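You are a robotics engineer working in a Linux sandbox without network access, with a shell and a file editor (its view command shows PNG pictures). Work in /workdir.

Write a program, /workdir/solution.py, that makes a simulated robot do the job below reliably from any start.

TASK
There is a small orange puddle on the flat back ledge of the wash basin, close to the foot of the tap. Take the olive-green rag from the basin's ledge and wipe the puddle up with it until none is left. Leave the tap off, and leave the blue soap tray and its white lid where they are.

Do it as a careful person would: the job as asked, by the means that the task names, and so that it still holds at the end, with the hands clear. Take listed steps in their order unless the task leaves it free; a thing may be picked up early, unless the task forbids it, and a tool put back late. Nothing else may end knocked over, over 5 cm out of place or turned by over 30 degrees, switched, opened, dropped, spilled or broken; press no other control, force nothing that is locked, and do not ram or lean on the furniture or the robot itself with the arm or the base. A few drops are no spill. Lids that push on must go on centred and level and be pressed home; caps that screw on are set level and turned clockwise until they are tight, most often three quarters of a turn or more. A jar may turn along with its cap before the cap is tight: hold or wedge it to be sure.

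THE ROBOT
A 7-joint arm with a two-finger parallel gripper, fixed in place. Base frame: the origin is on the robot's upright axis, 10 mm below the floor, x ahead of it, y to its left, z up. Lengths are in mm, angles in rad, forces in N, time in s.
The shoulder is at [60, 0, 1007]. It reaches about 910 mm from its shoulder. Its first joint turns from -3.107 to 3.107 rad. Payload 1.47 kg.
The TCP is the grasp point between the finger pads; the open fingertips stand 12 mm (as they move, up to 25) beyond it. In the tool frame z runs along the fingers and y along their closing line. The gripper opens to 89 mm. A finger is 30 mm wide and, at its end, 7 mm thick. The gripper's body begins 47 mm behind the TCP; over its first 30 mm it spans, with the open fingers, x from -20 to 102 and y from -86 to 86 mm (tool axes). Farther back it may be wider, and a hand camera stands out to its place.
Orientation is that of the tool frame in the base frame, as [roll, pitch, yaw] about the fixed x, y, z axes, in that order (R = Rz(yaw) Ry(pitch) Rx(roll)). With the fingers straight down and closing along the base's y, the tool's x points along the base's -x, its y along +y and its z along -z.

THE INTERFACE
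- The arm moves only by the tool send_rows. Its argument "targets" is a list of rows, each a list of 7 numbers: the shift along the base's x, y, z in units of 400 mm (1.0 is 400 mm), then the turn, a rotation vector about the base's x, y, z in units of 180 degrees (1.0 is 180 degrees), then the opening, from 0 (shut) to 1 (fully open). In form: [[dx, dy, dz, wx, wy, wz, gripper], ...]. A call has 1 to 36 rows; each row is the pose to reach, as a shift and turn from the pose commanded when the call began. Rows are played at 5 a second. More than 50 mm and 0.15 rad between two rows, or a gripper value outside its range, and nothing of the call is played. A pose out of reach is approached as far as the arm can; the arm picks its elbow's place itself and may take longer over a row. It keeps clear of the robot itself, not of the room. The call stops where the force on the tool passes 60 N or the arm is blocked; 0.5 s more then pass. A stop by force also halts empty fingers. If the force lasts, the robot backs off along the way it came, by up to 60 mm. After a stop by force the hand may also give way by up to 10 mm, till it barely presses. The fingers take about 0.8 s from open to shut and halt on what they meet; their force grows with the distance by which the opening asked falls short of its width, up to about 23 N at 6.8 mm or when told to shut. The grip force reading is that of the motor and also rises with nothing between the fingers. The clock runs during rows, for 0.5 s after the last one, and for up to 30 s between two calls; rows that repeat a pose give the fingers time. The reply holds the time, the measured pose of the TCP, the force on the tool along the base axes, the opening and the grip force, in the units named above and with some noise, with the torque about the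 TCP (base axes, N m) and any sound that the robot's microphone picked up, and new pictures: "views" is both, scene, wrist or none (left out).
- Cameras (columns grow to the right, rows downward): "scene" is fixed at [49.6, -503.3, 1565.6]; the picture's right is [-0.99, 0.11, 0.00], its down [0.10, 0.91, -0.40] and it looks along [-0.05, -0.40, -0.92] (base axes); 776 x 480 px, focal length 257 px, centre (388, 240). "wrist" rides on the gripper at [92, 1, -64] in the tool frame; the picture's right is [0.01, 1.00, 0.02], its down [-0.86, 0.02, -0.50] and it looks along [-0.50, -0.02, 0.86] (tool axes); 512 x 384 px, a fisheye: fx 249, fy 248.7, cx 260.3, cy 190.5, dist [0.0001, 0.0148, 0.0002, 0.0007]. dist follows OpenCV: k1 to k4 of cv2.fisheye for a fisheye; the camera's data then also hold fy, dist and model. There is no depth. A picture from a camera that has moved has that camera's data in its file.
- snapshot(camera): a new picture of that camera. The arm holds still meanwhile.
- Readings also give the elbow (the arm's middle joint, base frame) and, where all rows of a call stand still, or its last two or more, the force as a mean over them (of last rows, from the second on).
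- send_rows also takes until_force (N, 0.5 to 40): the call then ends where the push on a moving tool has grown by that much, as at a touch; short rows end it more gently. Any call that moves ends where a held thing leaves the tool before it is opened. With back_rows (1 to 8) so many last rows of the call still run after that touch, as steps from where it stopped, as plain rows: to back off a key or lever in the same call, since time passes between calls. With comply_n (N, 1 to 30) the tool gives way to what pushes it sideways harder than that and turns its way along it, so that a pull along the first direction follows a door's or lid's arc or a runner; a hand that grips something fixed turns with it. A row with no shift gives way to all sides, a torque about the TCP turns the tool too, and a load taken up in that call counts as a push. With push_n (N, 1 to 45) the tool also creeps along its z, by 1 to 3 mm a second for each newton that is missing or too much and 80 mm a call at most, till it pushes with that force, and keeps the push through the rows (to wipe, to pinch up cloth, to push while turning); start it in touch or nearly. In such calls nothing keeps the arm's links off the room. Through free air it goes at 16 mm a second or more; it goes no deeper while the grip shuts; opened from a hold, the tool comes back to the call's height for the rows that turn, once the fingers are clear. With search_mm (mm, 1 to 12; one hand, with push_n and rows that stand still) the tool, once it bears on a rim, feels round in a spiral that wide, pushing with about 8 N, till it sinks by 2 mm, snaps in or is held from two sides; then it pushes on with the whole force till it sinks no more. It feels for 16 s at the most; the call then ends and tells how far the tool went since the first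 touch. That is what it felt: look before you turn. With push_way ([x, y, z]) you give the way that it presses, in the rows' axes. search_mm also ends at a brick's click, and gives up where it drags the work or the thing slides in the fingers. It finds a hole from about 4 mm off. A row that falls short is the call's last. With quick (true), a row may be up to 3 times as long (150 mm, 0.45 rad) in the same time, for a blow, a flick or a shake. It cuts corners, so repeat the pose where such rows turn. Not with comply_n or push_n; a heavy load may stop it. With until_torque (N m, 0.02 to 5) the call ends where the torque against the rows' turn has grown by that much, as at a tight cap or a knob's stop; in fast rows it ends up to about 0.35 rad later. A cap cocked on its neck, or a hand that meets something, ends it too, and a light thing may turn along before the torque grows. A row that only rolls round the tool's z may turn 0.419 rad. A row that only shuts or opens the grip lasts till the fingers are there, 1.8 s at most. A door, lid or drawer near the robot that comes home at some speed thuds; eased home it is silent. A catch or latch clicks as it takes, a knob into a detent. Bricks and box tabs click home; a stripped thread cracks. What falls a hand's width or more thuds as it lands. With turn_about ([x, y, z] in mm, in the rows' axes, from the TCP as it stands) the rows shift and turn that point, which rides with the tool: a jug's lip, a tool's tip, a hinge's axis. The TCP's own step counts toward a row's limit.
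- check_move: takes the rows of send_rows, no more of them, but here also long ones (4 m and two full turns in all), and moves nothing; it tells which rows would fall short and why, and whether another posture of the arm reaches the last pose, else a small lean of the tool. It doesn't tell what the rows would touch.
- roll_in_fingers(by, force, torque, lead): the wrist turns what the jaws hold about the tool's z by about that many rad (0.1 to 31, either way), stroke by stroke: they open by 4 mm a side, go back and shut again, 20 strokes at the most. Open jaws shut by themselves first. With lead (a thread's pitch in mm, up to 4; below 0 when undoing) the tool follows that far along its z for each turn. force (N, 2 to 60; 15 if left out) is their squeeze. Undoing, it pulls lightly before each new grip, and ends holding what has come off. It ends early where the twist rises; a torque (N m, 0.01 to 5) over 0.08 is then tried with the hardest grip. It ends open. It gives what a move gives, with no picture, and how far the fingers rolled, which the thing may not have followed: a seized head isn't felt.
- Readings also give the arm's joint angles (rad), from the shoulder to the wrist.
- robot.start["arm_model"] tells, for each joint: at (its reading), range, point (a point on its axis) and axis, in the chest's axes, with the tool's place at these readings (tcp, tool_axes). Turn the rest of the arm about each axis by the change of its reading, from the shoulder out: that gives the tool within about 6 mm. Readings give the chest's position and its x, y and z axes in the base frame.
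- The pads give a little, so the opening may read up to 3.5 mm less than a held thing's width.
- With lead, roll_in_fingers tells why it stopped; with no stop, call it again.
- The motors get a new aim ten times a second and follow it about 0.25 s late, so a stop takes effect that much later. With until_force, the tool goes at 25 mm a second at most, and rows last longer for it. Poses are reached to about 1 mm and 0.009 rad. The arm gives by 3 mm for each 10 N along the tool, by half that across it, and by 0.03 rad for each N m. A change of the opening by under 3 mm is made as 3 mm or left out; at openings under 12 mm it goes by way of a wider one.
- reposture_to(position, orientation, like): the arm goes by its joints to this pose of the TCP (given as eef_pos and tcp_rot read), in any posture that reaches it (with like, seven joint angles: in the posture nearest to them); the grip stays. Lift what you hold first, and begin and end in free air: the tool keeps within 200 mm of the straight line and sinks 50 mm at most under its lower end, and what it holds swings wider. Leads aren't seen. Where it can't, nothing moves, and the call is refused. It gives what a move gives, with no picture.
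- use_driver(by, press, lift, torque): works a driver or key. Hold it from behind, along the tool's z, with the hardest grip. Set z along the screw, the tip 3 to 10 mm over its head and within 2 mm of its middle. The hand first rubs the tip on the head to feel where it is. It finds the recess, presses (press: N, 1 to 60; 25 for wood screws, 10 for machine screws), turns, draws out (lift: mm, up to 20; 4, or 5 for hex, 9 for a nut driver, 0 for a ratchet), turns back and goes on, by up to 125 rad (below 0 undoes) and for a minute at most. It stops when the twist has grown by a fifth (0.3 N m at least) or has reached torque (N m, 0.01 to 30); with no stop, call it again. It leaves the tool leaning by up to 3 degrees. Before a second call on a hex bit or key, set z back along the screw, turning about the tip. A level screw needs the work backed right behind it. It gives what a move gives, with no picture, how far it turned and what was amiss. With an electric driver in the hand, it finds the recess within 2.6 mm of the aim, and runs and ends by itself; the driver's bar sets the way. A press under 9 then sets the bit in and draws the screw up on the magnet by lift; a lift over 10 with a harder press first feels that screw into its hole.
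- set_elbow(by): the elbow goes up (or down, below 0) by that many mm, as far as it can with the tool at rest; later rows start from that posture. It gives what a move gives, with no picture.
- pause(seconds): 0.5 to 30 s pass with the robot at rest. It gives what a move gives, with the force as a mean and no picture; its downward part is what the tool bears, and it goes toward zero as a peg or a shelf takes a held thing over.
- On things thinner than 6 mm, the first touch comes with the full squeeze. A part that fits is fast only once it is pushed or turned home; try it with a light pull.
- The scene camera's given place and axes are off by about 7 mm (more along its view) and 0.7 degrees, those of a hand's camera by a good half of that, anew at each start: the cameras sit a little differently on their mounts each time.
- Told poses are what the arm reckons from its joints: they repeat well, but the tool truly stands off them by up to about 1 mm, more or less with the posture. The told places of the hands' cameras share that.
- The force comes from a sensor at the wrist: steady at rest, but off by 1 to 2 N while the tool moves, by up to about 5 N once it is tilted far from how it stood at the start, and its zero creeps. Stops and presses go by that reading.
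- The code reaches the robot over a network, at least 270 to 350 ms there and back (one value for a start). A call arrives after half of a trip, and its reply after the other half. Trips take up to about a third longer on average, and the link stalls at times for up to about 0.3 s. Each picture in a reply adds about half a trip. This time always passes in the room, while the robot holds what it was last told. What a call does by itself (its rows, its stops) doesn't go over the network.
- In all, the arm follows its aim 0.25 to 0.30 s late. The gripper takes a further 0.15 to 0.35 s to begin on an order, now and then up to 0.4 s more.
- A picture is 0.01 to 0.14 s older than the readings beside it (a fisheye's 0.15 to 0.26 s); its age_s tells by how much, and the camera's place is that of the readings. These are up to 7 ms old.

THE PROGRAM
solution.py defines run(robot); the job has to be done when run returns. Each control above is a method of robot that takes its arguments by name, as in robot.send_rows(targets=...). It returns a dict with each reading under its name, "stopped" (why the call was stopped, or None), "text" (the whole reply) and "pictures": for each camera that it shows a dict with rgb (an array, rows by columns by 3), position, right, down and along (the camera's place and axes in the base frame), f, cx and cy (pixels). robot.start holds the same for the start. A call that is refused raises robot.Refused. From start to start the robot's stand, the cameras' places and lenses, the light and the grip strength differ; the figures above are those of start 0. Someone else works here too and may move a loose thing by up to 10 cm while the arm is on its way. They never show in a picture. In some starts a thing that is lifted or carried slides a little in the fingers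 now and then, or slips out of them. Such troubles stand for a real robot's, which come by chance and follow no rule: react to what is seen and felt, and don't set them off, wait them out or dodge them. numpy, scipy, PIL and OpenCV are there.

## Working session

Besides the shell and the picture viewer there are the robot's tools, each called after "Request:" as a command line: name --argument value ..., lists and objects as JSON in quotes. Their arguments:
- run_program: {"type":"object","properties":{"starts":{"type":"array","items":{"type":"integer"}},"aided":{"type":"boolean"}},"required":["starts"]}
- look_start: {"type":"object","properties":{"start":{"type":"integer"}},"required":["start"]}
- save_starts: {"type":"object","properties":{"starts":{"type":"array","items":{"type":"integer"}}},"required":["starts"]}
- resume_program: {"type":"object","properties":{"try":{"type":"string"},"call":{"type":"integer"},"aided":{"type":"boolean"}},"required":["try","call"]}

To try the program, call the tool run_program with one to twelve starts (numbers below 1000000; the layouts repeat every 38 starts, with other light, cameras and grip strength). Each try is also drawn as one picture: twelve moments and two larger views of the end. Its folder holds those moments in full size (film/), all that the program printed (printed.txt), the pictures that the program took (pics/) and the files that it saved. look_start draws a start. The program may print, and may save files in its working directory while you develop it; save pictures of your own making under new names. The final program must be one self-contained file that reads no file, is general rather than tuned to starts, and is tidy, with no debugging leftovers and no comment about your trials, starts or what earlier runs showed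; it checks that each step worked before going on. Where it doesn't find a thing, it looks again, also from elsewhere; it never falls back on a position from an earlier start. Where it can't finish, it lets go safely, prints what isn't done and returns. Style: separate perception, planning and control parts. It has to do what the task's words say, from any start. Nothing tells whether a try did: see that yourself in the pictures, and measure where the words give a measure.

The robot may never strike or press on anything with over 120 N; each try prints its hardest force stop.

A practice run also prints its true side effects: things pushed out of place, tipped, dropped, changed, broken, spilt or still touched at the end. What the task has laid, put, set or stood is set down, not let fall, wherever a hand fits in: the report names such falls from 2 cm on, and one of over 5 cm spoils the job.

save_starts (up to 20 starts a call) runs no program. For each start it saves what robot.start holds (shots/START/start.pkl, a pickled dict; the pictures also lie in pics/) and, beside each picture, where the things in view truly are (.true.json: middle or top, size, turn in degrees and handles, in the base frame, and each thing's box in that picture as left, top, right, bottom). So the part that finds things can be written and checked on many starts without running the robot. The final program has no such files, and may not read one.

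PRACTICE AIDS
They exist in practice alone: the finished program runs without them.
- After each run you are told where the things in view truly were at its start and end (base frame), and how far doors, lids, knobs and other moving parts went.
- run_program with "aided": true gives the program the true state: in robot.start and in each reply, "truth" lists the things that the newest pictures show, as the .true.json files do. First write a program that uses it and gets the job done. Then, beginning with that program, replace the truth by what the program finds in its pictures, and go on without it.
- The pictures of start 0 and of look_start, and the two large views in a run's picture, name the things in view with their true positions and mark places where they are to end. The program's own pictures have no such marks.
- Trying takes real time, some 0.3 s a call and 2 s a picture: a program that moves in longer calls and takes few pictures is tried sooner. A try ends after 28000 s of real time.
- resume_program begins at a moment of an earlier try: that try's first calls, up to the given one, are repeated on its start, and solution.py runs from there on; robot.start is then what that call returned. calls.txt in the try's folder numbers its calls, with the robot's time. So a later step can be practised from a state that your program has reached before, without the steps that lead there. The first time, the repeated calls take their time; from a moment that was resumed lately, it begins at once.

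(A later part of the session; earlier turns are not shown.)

View /workdir/runs/003_start8/pics/000_scene.png

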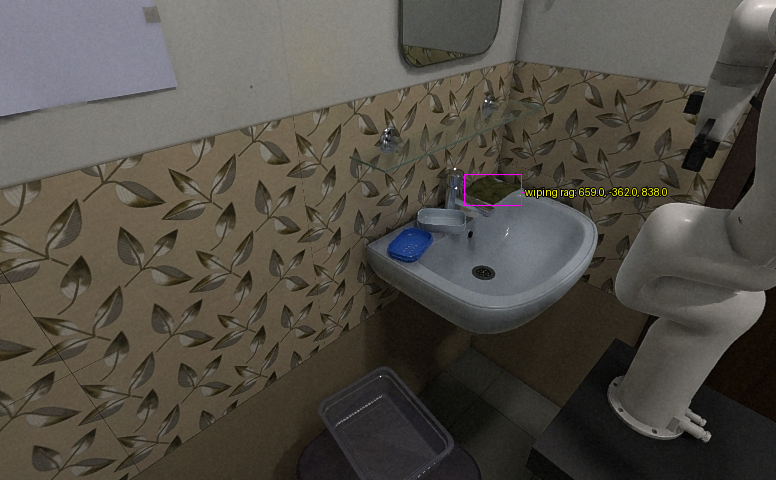

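```bash
cd /workdir; cat > dev/frames.py <<'E'
import pickle,json,cv2,numpy as np,sys
np.set_printoptions(suppress=True,precision=1,linewidth=200)
def things(s):
    o={}
    for c in('scene','wrist'):
        for x in json.load(open(f'shots/{s}/pics/000_{c}.true.json'))['things']: o[x['name']]=x
    return o
if __name__=='__main__':
  for s in range(26):
    t=things(s); d=pickle.load(open(f'shots/{s}/start.pkl','rb'))
    r=t['wiping rag']; c=np.array(r['corners'])
    u=(c[1]-c[0])+(c[2]-c[3]); a=np.arctan2(u[1],u[0])
    R=np.array([[np.cos(a),np.sin(a),0],[-np.sin(a),np.cos(a),0],[0,0,1]])
    f=lambda p:R@(np.array(p)-r['centre'])
    print(s,round(np.degrees(a),1),'base',f([0,0,0]),'tcp',f(d['eef_pos']),{k[-5:]:(f(v.get('pivot',v['centre'])).round().tolist(),round(v.get('yaw',0)-np.degrees(a))%180) for k,v in t.items() if k!='wiping rag'})
  print(things(5))
E
python3 dev/frames.py
```

```text
0 45.5 base [ 368.2  648.5 -856. ] tcp [  3.5 506.2 270.5] {}
1 40.8 base [ 388.7  697.4 -838. ] tcp [-18.2 530.1 274.2] {}
2 43.9 base [ 422.7  685.5 -839. ] tcp [147.3 363.6 246. ] {'n tap': ([192.0, 4.0, 94.0], 136), 'e lid': ([273.0, 23.0, 10.0], 126)}
3 47.4 base [ 406.   674.2 -849. ] tcp [146.1 299.9 251.4] {'n tap': ([192.0, 4.0, 94.0], 133), 'e lid': ([274.0, 27.0, 9.0], 129), ' case': ([405.0, 43.0, 5.0], 43)}
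4 88.8 base [ 328.6  719.8 -851. ] tcp [-25.  513.2 262.6] {}
5 85.6 base [ 407.5  695.5 -850. ] tcp [308.9 286.1 268.1] {'n tap': ([191.0, 3.0, 94.0], 94), ' case': ([403.0, 42.0, 5.0], 31), 'e lid': ([277.0, 24.0, 9.0], 119)}
6 45.1 base [ 362.9  675.8 -855. ] tcp [ 74.8 274.3 219.4] {'n tap': ([192.0, 3.0, 94.0], 135), 'e lid': ([274.0, 25.0, 9.0], 128)}
7 48.8 base [ 377.6  667.9 -840. ] tcp [112.  314.4 237.2] {'n tap': ([192.0, 3.0, 95.0], 131), 'e lid': ([278.0, 25.0, 10.0], 114)}
8 90.0 base [ 362.  659. -838.] tcp [ 17.1 473.8 247.7] {}
9 92.3 base [ 302.3  671.4 -841. ] tcp [ 55.2 272.3 266.1] {'n tap': ([191.0, 3.0, 94.0], 88), 'e lid': ([268.0, 31.0, 9.0], 135)}
10 49.8 base [ 363.   642.3 -846. ] tcp [540.  146.6 305.5] {' case': ([405.0, 51.0, 5.0], 8), 'e lid': ([270.0, 23.0, 9.0], 133), 'n tap': ([192.0, 4.0, 94.0], 130)}
11 94.2 base [ 385.4  697.5 -837. ] tcp [483.1 318.3 301.8] {' case': ([400.0, 49.0, 5.0], 41)}
12 133.1 base [ 390.4  685.1 -854. ] tcp [379.7 204.3 263. ] {' case': ([401.0, 48.0, 5.0], 40), 'n tap': ([192.0, 3.0, 94.0], 47), 'e lid': ([279.0, 24.0, 9.0], 123)}
13 47.9 base [ 373.9  655.4 -840. ] tcp [445.5 196.1 233.1] {' case': ([402.0, 52.0, 5.0], 25), 'e lid': ([267.0, 26.0, 9.0], 137), 'n tap': ([191.0, 3.0, 94.0], 132)}
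14 43.5 base [ 363.3  686.4 -853. ] tcp [ 86.3 357.3 235.7] {'n tap': ([192.0, 4.0, 95.0], 136), 'e lid': ([272.0, 21.0, 10.0], 136)}
15 50.0 base [ 371.   664.3 -842. ] tcp [ 21.2 488.2 264.5] {}
16 38.6 base [ 406.9  692.4 -847. ] tcp [127.8 447.4 215.3] {}
17 45.8 base [ 350.1  700.1 -851. ] tcp [ 24.3 482.9 305.3] {}
18 39.0 base [ 428.7  692.6 -841. ] tcp [194.1 271.8 308.8] {'n tap': ([191.0, 4.0, 94.0], 141), 'e lid': ([267.0, 24.0, 9.0], 110), ' case': ([397.0, 53.0, 5.0], 26)}
19 40.2 base [ 375.3  646.5 -837. ] tcp [178.6 333.  308.1] {'n tap': ([193.0, 3.0, 94.0], 140), 'e lid': ([280.0, 25.0, 9.0], 113)}
20 40.8 base [ 321.4  630.  -836. ] tcp [120.7 249.6 299.2] {'n tap': ([191.0, 3.0, 95.0], 139), 'e lid': ([274.0, 32.0, 10.0], 119)}
21 82.1 base [ 390.4  685.3 -840. ] tcp [107.3 381.  206.9] {'n tap': ([192.0, 4.0, 95.0], 98), 'e lid': ([272.0, 29.0, 10.0], 119)}
22 50.6 base [ 384.1  672.9 -839. ] tcp [ 15.6 540.6 258.8] {}
23 40.9 base [ 358.4  699.1 -844. ] tcp [214.8 230.8 296.8] {'n tap': ([192.0, 3.0, 94.0], 139), 'e lid': ([261.0, 24.0, 9.0], 111), ' case': ([402.0, 49.0, 5.0], 16)}
24 37.9 base [ 404.7  676.  -855. ] tcp [206.5 340.2 277.7] {'n tap': ([192.0, 3.0, 95.0], 142), 'e lid': ([271.0, 23.0, 10.0], 127), ' case': ([397.0, 43.0, 6.0], 26)}
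25 40.1 base [ 370.5  669.8 -837. ] tcp [501.8 225.9 214.8] {' case': ([404.0, 35.0, 5.0], 32), 'e lid': ([270.0, 27.0, 9.0], 128), 'n tap': ([192.0, 3.0, 94.0], 140)}
{'wiping rag': {'name': 'wiping rag', 'centre': [662.0, -460.0, 850.0], 'corners': [[704.0, -534.0, 867.0], [716.0, -387.0, 864.0], [610.0, -383.0, 846.0], [599.0, -533.0, 847.0]], 'top_z': 875.0, 'own_corners': [[716.0, -387.0, 864.0], [704.0, -534.0, 867.0], [700.0, -533.0, 860.0], [715.0, -389.0, 866.0]], 'lies_open': 0.48, 'box': [37, 239, 105, 295]}, 'basin tap': {'name': 'basin tap', 'centre': [672.0, -269.0, 953.0], 'handles': [[674.0, -269.0, 954.0]], 'moves': 'turns', 'axis': [0.0, 0.0, 1.0], 'pivot': [674.0, -269.0, 944.0], 'now': 0.0, 'shut_open': [0.0, 90.0], 'box': [133, 294, 170, 334]}, 'soap case': {'name': 'soap case', 'centre': [651.0, -55.0, 855.0], 'size': [128.0, 85.0, 22.0], 'yaw': -63.0, 'tilt': 0, 'foot_top_z': [844.0, 866.0], 'box': [237, 226, 312, 281]}, 'soap case lid': {'name': 'soap case lid', 'centre': [659.0, -182.0, 859.0], 'size': [128.0, 85.0, 30.0], 'yaw': -155.0, 'tilt': 180, 'foot_top_z': [844.0, 874.0], 'box': [167, 235, 237, 296]}}
```

```bash
cd /workdir; cat > dev/base.py <<'E'
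import numpy as np, cv2, pickle, json
from scipy.spatial.transform import Rotation as Rot
np.set_printoptions(suppress=True,precision=1,linewidth=200)

def project(cam,P):
    P=np.asarray(P,float)
    d=P-np.array(cam['position'])
    x=d@np.array(cam['right']);y=d@np.array(cam['down']);z=d@np.array(cam['along'])
    if cam.get('model')=='fisheye':
        r=np.hypot(x,y)+1e-9;t=np.arctan2(r,z);k=cam['dist']
        td=t*(1+k[0]*t**2+k[1]*t**4+k[2]*t**6+k[3]*t**8)
        return np.stack([cam['cx']+cam['f']*td*x/r,cam['cy']+cam['fy']*td*y/r],-1)
    z=np.maximum(z,1e-3)
    return np.stack([cam['cx']+cam['f']*x/z,cam['cy']+cam['f']*y/z],-1)
def rays(cam,px):
    px=np.asarray(px,float)
    a=(px[...,0]-cam['cx'])/cam['f'];b=(px[...,1]-cam['cy'])/cam.get('fy',cam['f'])
    if cam.get('model')=='fisheye':
        td=np.hypot(a,b)+1e-9;t=td.copy();k=cam['dist']
        for _ in range(12): t=td/(1+k[0]*t**2+k[1]*t**4+k[2]*t**6+k[3]*t**8)
        x,y,z=np.sin(t)*a/td,np.sin(t)*b/td,np.cos(t)
    else:
        n=np.sqrt(a*a+b*b+1);x,y,z=a/n,b/n,1/n
    return x[...,None]*np.array(cam['right'])+y[...,None]*np.array(cam['down'])+z[...,None]*np.array(cam['along'])
def truth_frame(things):
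    r=[t for t in things if t['name']=='wiping rag'][0];c=np.array(r['corners'])
    u=(c[1]-c[0])+(c[2]-c[3]);a=np.arctan2(u[1],u[0])
    return np.array(r['centre'],float),Rot.from_euler('z',a).as_matrix()
def cam_in(cam,O,B):
    c=dict(cam);c['position']=B.T@(np.array(cam['position'])-O)
    for k in('right','down','along'):c[k]=B.T@np.array(cam[k])
    return c
def toolR(tilt,az=0.,roll=0.):
    """tool axes in the basin frame; tilt from straight down toward the wall; az turns about the vertical"""
    R0=np.array([[0,-1,0],[-1,0,0],[0,0,-1.]]).T
    return Rot.from_euler('z',az,degrees=True).as_matrix()@Rot.from_euler('x',-tilt,degrees=True).as_matrix()@R0@Rot.from_euler('z',roll,degrees=True).as_matrix()
class Arm:
    def __init__(s,robot,O,B):
        s.r=robot;s.O=O;s.B=B;s.last=robot.start;s.sync();s.g=min(1,robot.start['gripper_width']/88.8)
    def meas(s):
        return s.B.T@(np.array(s.last['eef_pos'])-s.O),s.B.T@Rot.from_euler('xyz',s.last['tcp_rot']).as_matrix()
    def sync(s): s.p,s.R=s.meas()
    def force(s): return s.B.T@np.array(s.last['wrist_force'])
    def rows(s,way,step=45,astep=0.14):
        out=[];p,R,g=s.p,s.R,s.g
        for w in way:
            q=np.array(w[0],float) if w[0] is not None else p;Q=w[1] if w[1] is not None else R;h=w[2] if len(w)>2 and w[2] is not None else g
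            rv=Rot.from_matrix(Q@R.T).as_rotvec()
            n=max(1,int(np.ceil(max(np.linalg.norm(q-p)/step,np.linalg.norm(rv)/astep))))
            for i in range(1,n+1):
                out.append((p+(q-p)*i/n,Rot.from_rotvec(rv*i/n).as_matrix()@R,h))
            p,R,g=q,Q,h
        return out
    def go(s,way,step=45,astep=0.14,tag='',**kw):
        rows=s.rows(way,step,astep)
        while rows:
            ch,rows=rows[:36],rows[36:]
            T=[list(s.B@(p-s.p)/400)+list(s.B@Rot.from_matrix(R@s.R.T).as_rotvec()/np.pi)+[g] for p,R,g in ch]
            s.last=s.r.send_rows(targets=[[float(x) for x in t] for t in T],**kw)
            s.p,s.R,s.g=ch[-1]
            m,M=s.meas()
            print(tag,'t',s.last['time_s'],'cmd',s.p,'at',m,'dR %.3f'%Rot.from_matrix(M@s.R.T).magnitude(),'F',s.force(),'w',s.last['gripper_width'],s.last['finger_force'],'stop',s.last['stopped'],'q',s.last['joint angles'])
            if s.last['stopped'] or 'push_n' in kw:
                s.sync()
                if s.last['stopped']: break
        return s.last
E
cat > dev/mk.sh <<'E'
#!/bin/bash
cat /workdir/dev/base.py $1 > /workdir/solution.py
E
chmod +x dev/mk.sh
cat > dev/e1.py <<'E'
def run(robot):
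    O,B=truth_frame(robot.start['truth'])
    pickle.dump((O,B),open('frame.pkl','wb'))
    a=Arm(robot,O,B)
    a.go([([200,330,280],None)])
    a.go([([170,330,260],toolR(20))],views='both')
    for p,t,az in [([150,250,120],45,0),([30,250,120],45,0),([280,250,120],45,0),([200,300,200],75,0),([60,300,200],75,0),([100,220,70],65,0),([60,180,60],50,0)]:
        r=a.go([(p,toolR(t,az))],views='wrist')
    print(r['text'])
    robot.snapshot(camera='scene')
E
dev/mk.sh dev/e1.py; python3 -c "
import sys;sys.path.insert(0,'dev')
from base import *
np.set_printoptions(precision=2)
print(toolR(45),np.linalg.det(toolR(45)))"
```

```text
[[ 0.   -1.    0.  ]
 [-0.71  0.   -0.71]
 [ 0.71  0.   -0.71]] 1.0
```

Request:
run_program --starts '[8]' --aided true

```text
start 8: the program ran to its end; ended at 23 s after 10 calls; force stops 0; side effects: none; picture: runs/004_start8/film.png
truly, at the start (base frame, mm): wiping rag middle [659.0, -362.0, 838.0], its own corners [[706.0, -285.0, 853.0], [706.0, -433.0, 855.0], [702.0, -432.0, 849.0], [705.0, -287.0, 854.0]], 48% lying open
truly, at the end (base frame, mm): wiping rag middle [659.0, -362.0, 838.0], its own corners [[706.0, -285.0, 853.0], [706.0, -433.0, 855.0], [702.0, -432.0, 849.0], [705.0, -287.0, 854.0]], 48% lying open; basin tap middle [654.0, -170.0, 942.0], turned to 0.0 degrees (shut 0.0, open 90.0); soap case lid middle [632.0, -93.0, 848.0], turned -141.0 degrees; soap case middle [616.0, 42.0, 844.0], turned -73.0 degrees
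truly, parts that move: basin tap turns from 0 (shut) to 90 (open) degrees: 0 at the start, 0 to 0 on the way, 0 at the end
 t 2.0 cmd [200. 330. 280.] at [200.3 330.  280. ] dR 0.004 F [-0.1 -0.  -0.2] w 88.7 0.0 stop None q [-1.049, -0.581, 0.344, 2.096, 0.183, 1.6, 2.391]
 t 8.0 cmd [170. 330. 260.] at [170.1 329.8 260.2] dR 0.006 F [-0.1 -0.2  0.3] w 88.7 0.1 stop None q [-0.026, -0.867, -0.483, 2.374, -0.236, 1.243, -0.379]
 t 10.2 cmd [150. 250. 120.] at [149.1 249.9 120.8] dR 0.005 F [-0.6 -1.1  1. ] w 88.7 0.1 stop None q [0.171, -0.773, -0.984, 2.836, -0.283, 0.211, -0.586]
 t 12.0 cmd [ 30. 250. 120.] at [ 29.7 250.3 119.8] dR 0.004 F [-0.4 -0.7  1. ] w 88.7 0.2 stop None q [0.443, -0.759, -1.365, 2.517, -0.243, 0.339, -0.827]
 t 14.4 cmd [280. 250. 120.] at [279.5 250.5 119.5] dR 0.003 F [-0.4 -0.7  0.7] w 88.7 0.0 stop None q [-0.002, -0.857, -0.457, 3.086, -0.239, 0.122, -0.216]
 t 16.5 cmd [200. 300. 200.] at [199.4 300.2 200.6] dR 0.001 F [-0.5 -1.3  1.1] w 88.7 0.0 stop None q [-0.089, -1.452, -1.269, 3.152, -0.775, 0.159, -0.51]
 t 18.3 cmd [ 60. 300. 200.] at [ 59.9 300.3 199.7] dR 0.003 F [-0.5 -1.   1.3] w 88.7 0.0 stop None q [0.201, -1.48, -1.421, 2.735, -0.705, 0.312, -0.719]
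 t 20.4 cmd [100. 220.  70.] at [ 99.9 220.3  70.2] dR 0.007 F [-0.6 -0.8  1.1] w 88.7 0.1 stop None q [0.717, -0.962, -1.834, 2.744, -0.771, -0.298, -0.649]
 t 21.9 cmd [ 60. 180.  60.] at [ 59.9 179.3  60.3] dR 0.004 F [-0.2 -0.9  1. ] w 88.7 0.1 stop None q [0.902, -0.778, -1.777, 2.505, -0.611, -0.023, -0.525]
time_s: 21.9
eef_pos: [479.7, -302.1, 898.3]
tcp_rot: [-3.136, -0.873, -0.003]
wrist_force: [0.9, -0.2, 1.0]
moment: [0.02, 0.2, 0.02]
gripper_width: 88.7
finger_force: 0.1
joint angles: [0.902, -0.778, -1.777, 2.505, -0.611, -0.023, -0.525]
elbow: [-32.1, -199.0, 1208.0]
joints allow a turn about the tool's z of: [5.061, -3.142]
chest position: [0.1, -0.0, 1007.0]
chest axes: [[1.0, 0.0, -0.0001], [0.0, 1.0, 0.0], [0.0001, 0.0, 1.0]]
```

```bash
cd /workdir; ls runs/004_start8 runs/004_start8/pics; cat > dev/sheet.py <<'E'
import sys,cv2,glob,numpy as np
run=sys.argv[1];pat=sys.argv[2] if len(sys.argv)>2 else '*wrist';cols=int(sys.argv[3]) if len(sys.argv)>3 else 3
fs=sorted(glob.glob(f'{run}/pics/{pat}.png'))
if len(sys.argv)>4: fs=eval('fs['+sys.argv[4]+']')
ims=[]
for f in fs:
    im=cv2.imread(f); im=(255*(im/255.)**0.75).astype(np.uint8)
    cv2.putText(im,f.split('/')[-1][:3],(5,20),0,0.7,(0,255,255),2);ims.append(im)
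while len(ims)%cols: ims.append(ims[0]*0)
cv2.imwrite('/workdir/dev/m.png',np.vstack([np.hstack(ims[i:i+cols]) for i in range(0,len(ims),cols)]))
E
python3 dev/sheet.py runs/004_start8
```

```text
runs/004_start8:
calls.txt
film
film.png
frame.pkl
pics
printed.txt
solution.py

runs/004_start8/pics:
000_scene.json
000_scene.png
000_wrist.json
000_wrist.png
002_scene.json
002_scene.png
002_wrist.json
002_wrist.png
003_wrist.json
003_wrist.png
004_wrist.json
004_wrist.png
005_wrist.json
005_wrist.png
007_wrist.json
007_wrist.png
008_wrist.json
008_wrist.png
009_wrist.json
009_wrist.png
011_wrist.json
011_wrist.png
012_scene.json
012_scene.png
```

View /workdir/dev/m.png

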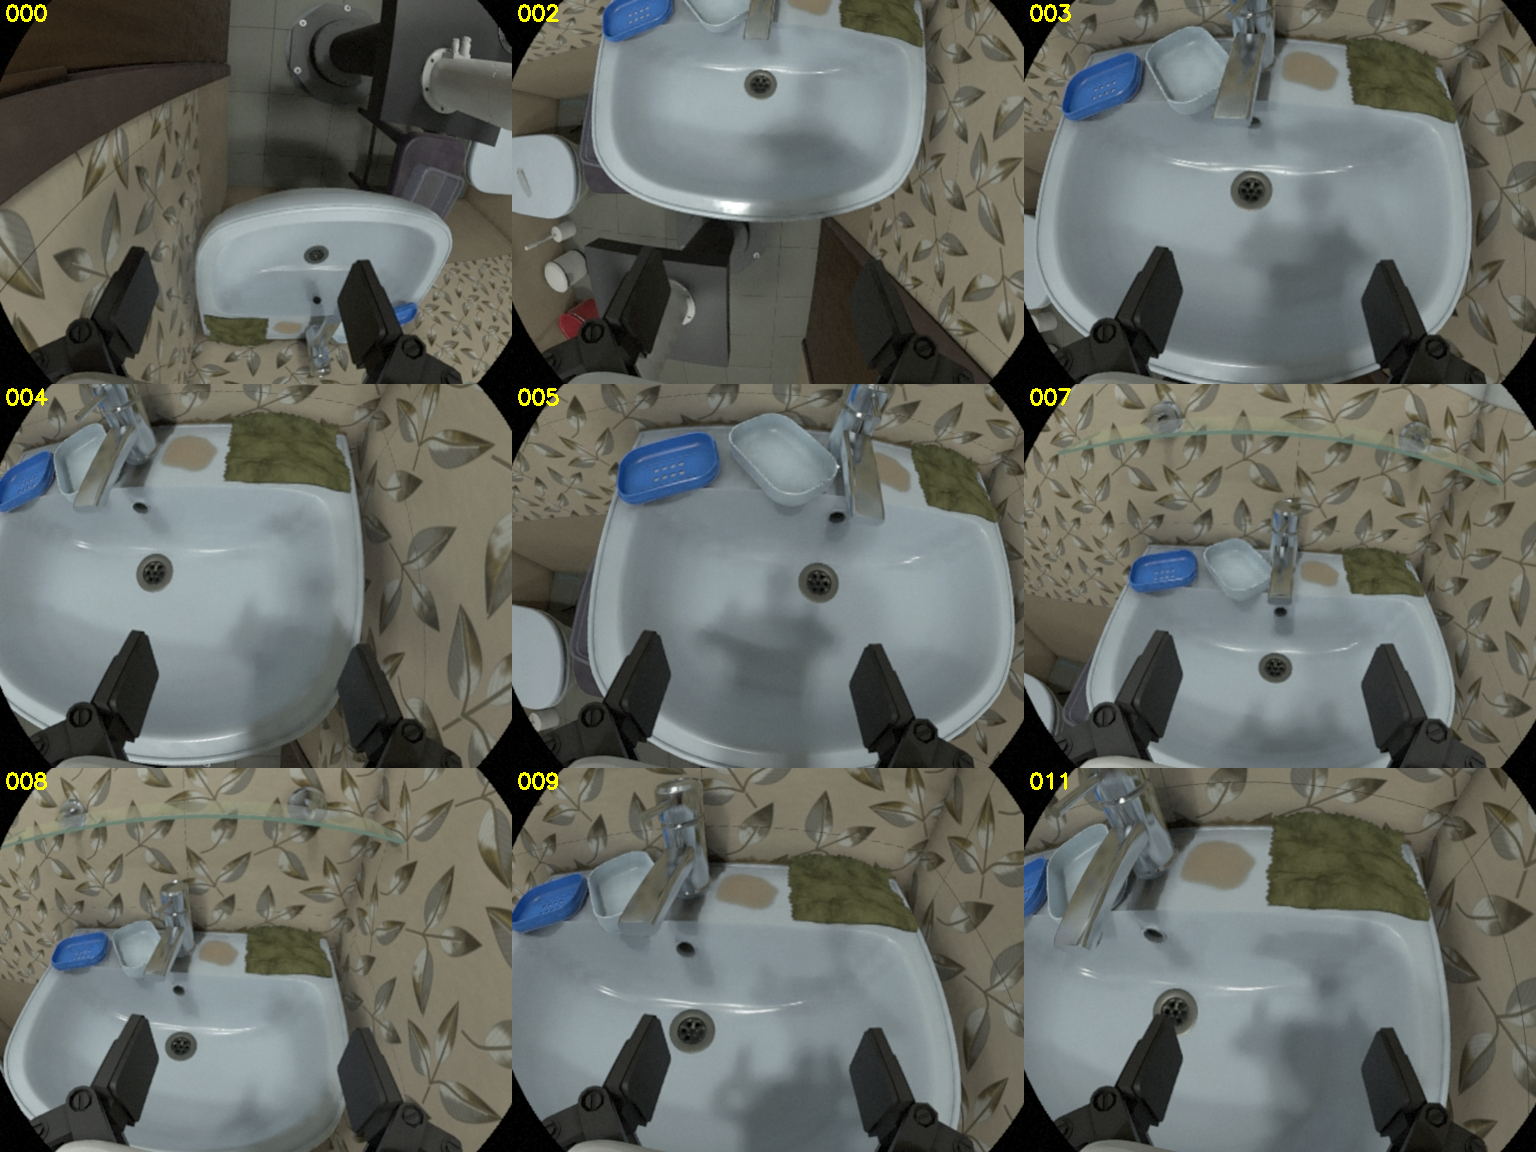

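View /workdir/runs/004_start8/film.png

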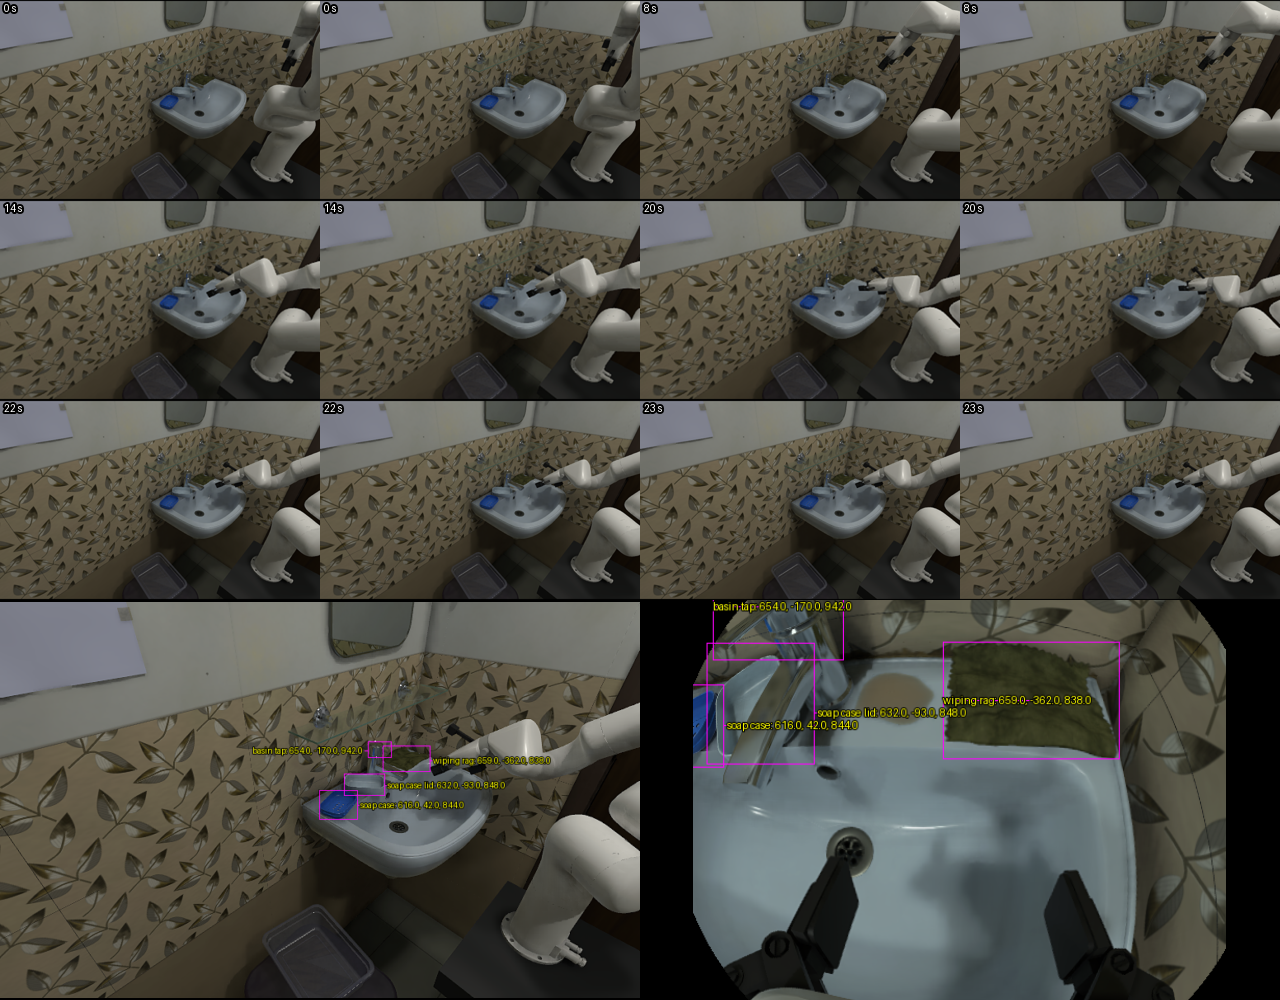

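```bash
cd /workdir; cat > dev/tools.py <<'E'
import sys;sys.path.insert(0,'/workdir/dev')
from base import *
import glob
def load(run,n,cam='wrist',frame=None):
    c=json.load(open(f'{run}/pics/{n:03d}_{cam}.json'));c['rgb']=cv2.imread(f'{run}/pics/{n:03d}_{cam}.png')[:,:,::-1].copy()
    O,B=frame if frame else pickle.load(open(f'{run}/frame.pkl','rb'))
    return cam_in(c,O,B)
def ortho(c,z=-6,u=(-130,330),v=(-110,150),s=2,grid=True,gam=0.75):
    U,V=np.meshgrid(np.arange(u[1],u[0],-1/s),np.arange(v[0],v[1],1/s))
    px=project(c,np.stack([U,V,U*0+z],-1)).astype(np.float32)
    im=cv2.remap(c['rgb'][:,:,::-1].copy(),px[...,0],px[...,1],cv2.INTER_CUBIC)
    im=(255*(im/255.)**gam).astype(np.uint8)
    if grid:
        for a in range(-500,700,50):
            x=int((u[1]-a)*s);y=int((a-v[0])*s)
            cv2.putText(im,str(a),(x+2,12),0,0.4,(0,255,255));cv2.putText(im,str(a),(2,y-2),0,0.4,(0,255,255))
            for b in range(-500,700,50): cv2.drawMarker(im,(x,int((b-v[0])*s)),(0,0,255),0,6)
    return im
def tri(obs):
    A=np.zeros((3,3));b=np.zeros(3)
    for c,px in obs:
        d=rays(c,np.array(px,float));M=np.eye(3)-np.outer(d,d);A+=M;b+=M@c['position']
    P=np.linalg.solve(A,b)
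    return P,[np.linalg.norm(project(c,P)-px).round(1) for c,px in obs]
E
cat > dev/t.py <<'E'
from tools import *
r='runs/004_start8'
ims=[ortho(load(r,n),s=1.7) for n in (3,4,5,9,11,7)]
cv2.imwrite('dev/m.png',np.vstack([np.hstack(ims[i:i+2]) for i in (0,2,4)]))
E
PYTHONPATH=dev python3 dev/t.py
```

```text
Traceback (most recent call last):
  File "/workdir/dev/t.py", line 1, in <module>
    from tools import *
  File "/workdir/dev/tools.py", line 2, in <module>
    from base import *
  File "/workdir/dev/base.py", line 1, in <module>
    import numpy as np, cv2, pickle, json
ModuleNotFoundError: No module named 'cv2'
```

View /workdir/dev/m.png

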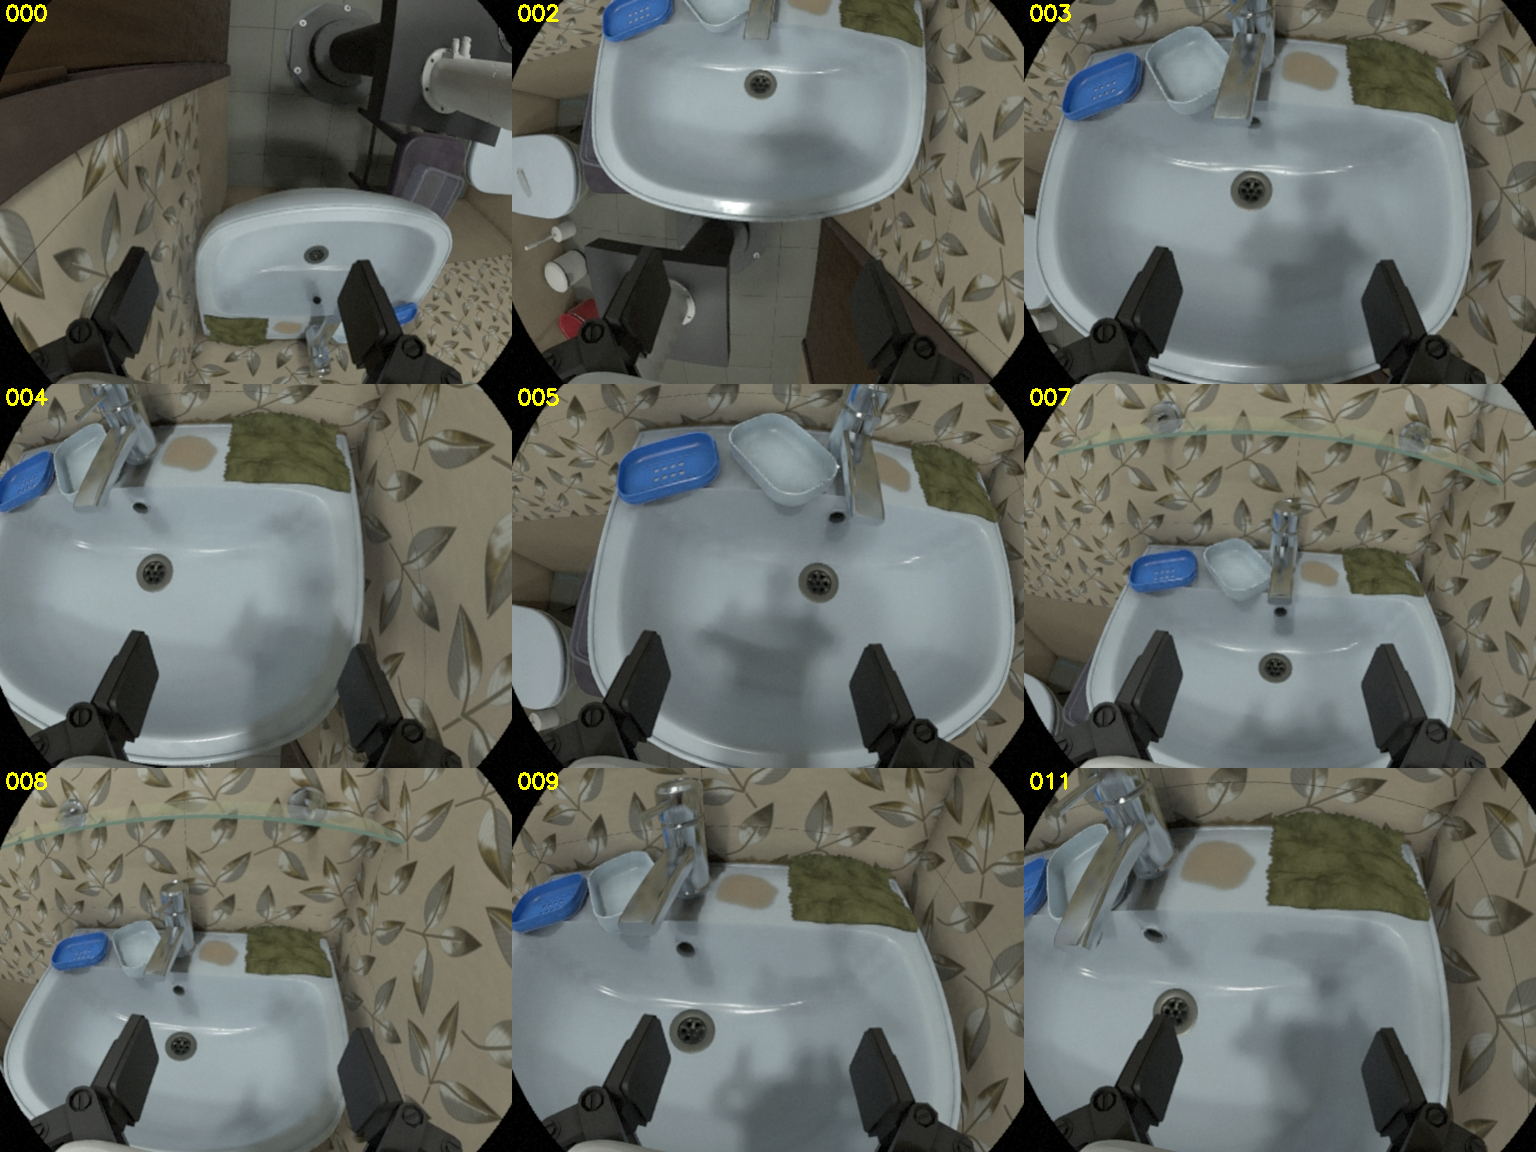

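```bash
cd /workdir; python3 dev/t.py
```

```text
(no output)
```

View /workdir/dev/m.png

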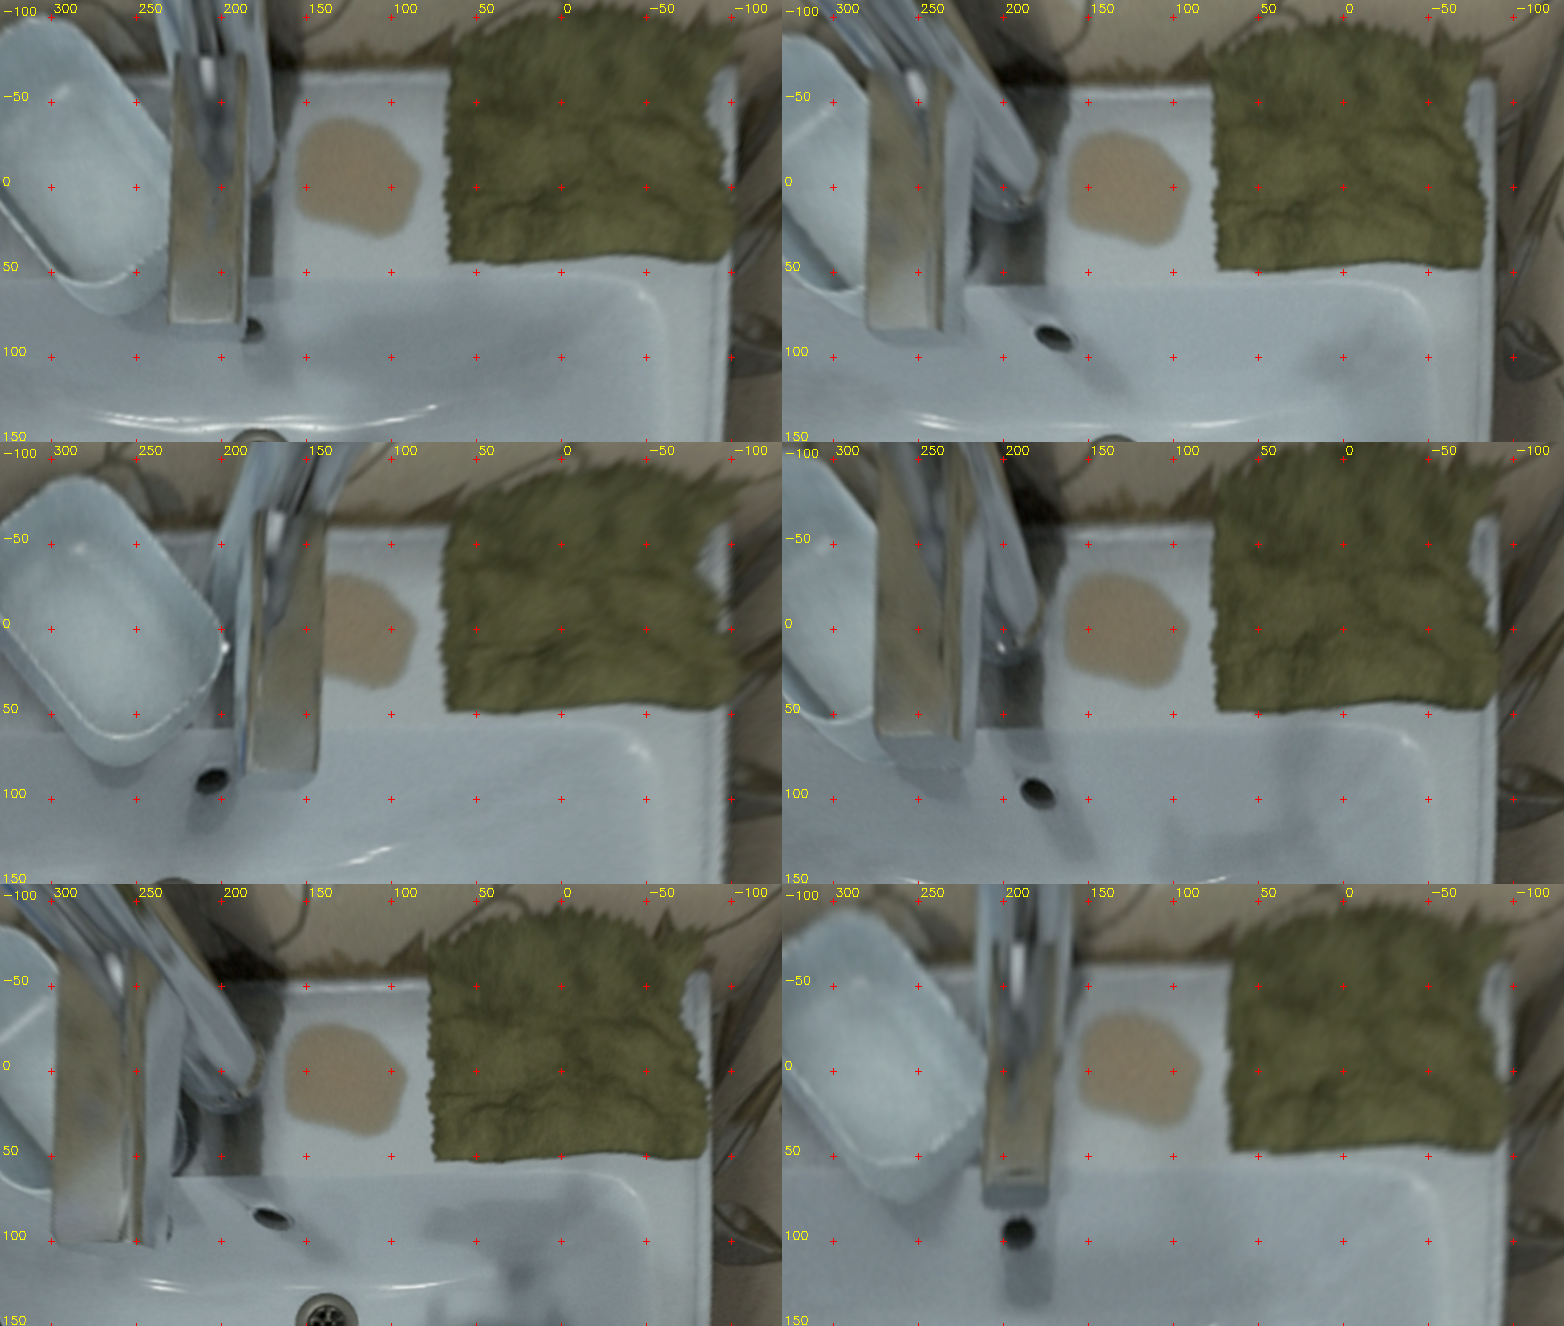

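```bash
cd /workdir; cat > dev/e1.py <<'E'
def run(robot):
    O,B=truth_frame(robot.start['truth'])
    pickle.dump((O,B),open('frame.pkl','wb'))
    a=Arm(robot,O,B)
    a.go([([200,330,280],None)])
    a.go([([170,330,260],toolR(20))])
    for p,t,az in [([150,230,320],45,0),([30,230,320],45,0),([30,250,200],60,0),([30,220,110],60,0),([150,220,110],60,0),([280,220,110],60,0),([60,160,60],60,25),([20,110,50],50,35)]:
        r=a.go([(p,toolR(t,az))])
        robot.pause(seconds=0.5)
        robot.snapshot(camera='wrist')
    robot.snapshot(camera='scene')
E
dev/mk.sh dev/e1.py
```

```text
(no output)
```

Request:
run_program --starts '[8]' --aided true

```text
start 8: the program ran to its end; ended at 39 s after 27 calls; force stops 0; side effects: none; picture: runs/005_start8/film.png
truly, at the start (base frame, mm): wiping rag middle [659.0, -362.0, 838.0], its own corners [[706.0, -285.0, 853.0], [706.0, -433.0, 855.0], [702.0, -432.0, 849.0], [705.0, -287.0, 854.0]], 48% lying open
truly, at the end (base frame, mm): wiping rag middle [659.0, -362.0, 838.0], its own corners [[706.0, -285.0, 853.0], [706.0, -433.0, 855.0], [702.0, -432.0, 849.0], [705.0, -287.0, 854.0]], 48% lying open; basin tap middle [654.0, -170.0, 942.0], turned to 0.0 degrees (shut 0.0, open 90.0); soap case lid middle [632.0, -93.0, 848.0], turned -141.0 degrees; soap case middle [616.0, 42.0, 844.0], turned -73.0 degrees
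truly, parts that move: basin tap turns from 0 (shut) to 90 (open) degrees: 0 at the start, 0 to 0 on the way, 0 at the end
 t 2.0 cmd [200. 330. 280.] at [200.7 329.7 280.4] dR 0.004 F [-0.3 -0.1 -0.3] w 88.7 0.0 stop None q [-1.047, -0.581, 0.344, 2.094, 0.183, 1.6, 2.391]
 t 7.9 cmd [170. 330. 260.] at [170.6 330.  259.3] dR 0.004 F [-0.4 -0.3  0.3] w 88.7 0.1 stop None q [-0.028, -0.869, -0.482, 2.379, -0.237, 1.241, -0.374]
 t 9.7 cmd [150. 230. 320.] at [150.1 229.8 320.2] dR 0.004 F [-0.6 -1.   0.5] w 88.7 0.0 stop None q [0.141, -0.82, -0.618, 2.367, -0.15, 0.757, -0.412]
 t 13.2 cmd [ 30. 230. 320.] at [ 29.9 230.1 319.9] dR 0.008 F [-0.7 -0.7  0.7] w 88.7 0.1 stop None q [0.332, -0.684, -0.972, 2.098, -0.089, 0.817, -0.674]
 t 16.7 cmd [ 30. 250. 200.] at [ 30.5 249.9 199.5] dR 0.006 F [-0.7 -0.9  0.9] w 88.7 0.1 stop None q [0.346, -0.956, -1.237, 2.539, -0.117, 0.305, -0.941]
 t 20.1 cmd [ 30. 220. 110.] at [ 29.8 219.6 109.4] dR 0.006 F [-0.6 -0.7  0.5] w 88.7 0.0 stop None q [0.616, -0.955, -1.55, 2.573, -0.143, 0.051, -1.065]
 t 23.6 cmd [150. 220. 110.] at [150.8 220.2 109.3] dR 0.004 F [-0.3 -0.9  1. ] w 88.7 0.0 stop None q [0.506, -0.843, -1.321, 2.906, -0.103, -0.22, -0.911]
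 t 27.9 cmd [280. 220. 110.] at [280.  219.5 110.7] dR 0.004 F [-0.7 -0.8  1. ] w 88.7 0.1 stop None q [0.524, -0.644, -0.881, 3.136, 0.08, -0.548, -0.6]
 t 32.8 cmd [ 60. 160.  60.] at [ 59.8 159.6  60.4] dR 0.005 F [-1.1 -0.7  0.6] w 88.7 0.1 stop None q [0.935, -1.215, -1.728, 2.26, -0.319, 0.44, -1.25]
 t 36.2 cmd [ 20. 110.  50.] at [ 34.1 120.2  51.4] dR 0.050 F [-1.3 -1.   0.1] w 88.7 0.1 stop stopped in row 2: the arm was blocked; the commanded pose is now the measured one q [1.178, -1.171, -1.784, 1.95, -0.332, 0.682, -1.274]
```

```bash
cd /workdir; ls runs/005_start8/pics | grep png; python3 dev/sheet.py runs/005_start8
```

```text
000_scene.png
000_wrist.png
006_wrist.png
010_wrist.png
013_wrist.png
017_wrist.png
021_wrist.png
025_wrist.png
028_wrist.png
032_wrist.png
033_scene.png
```

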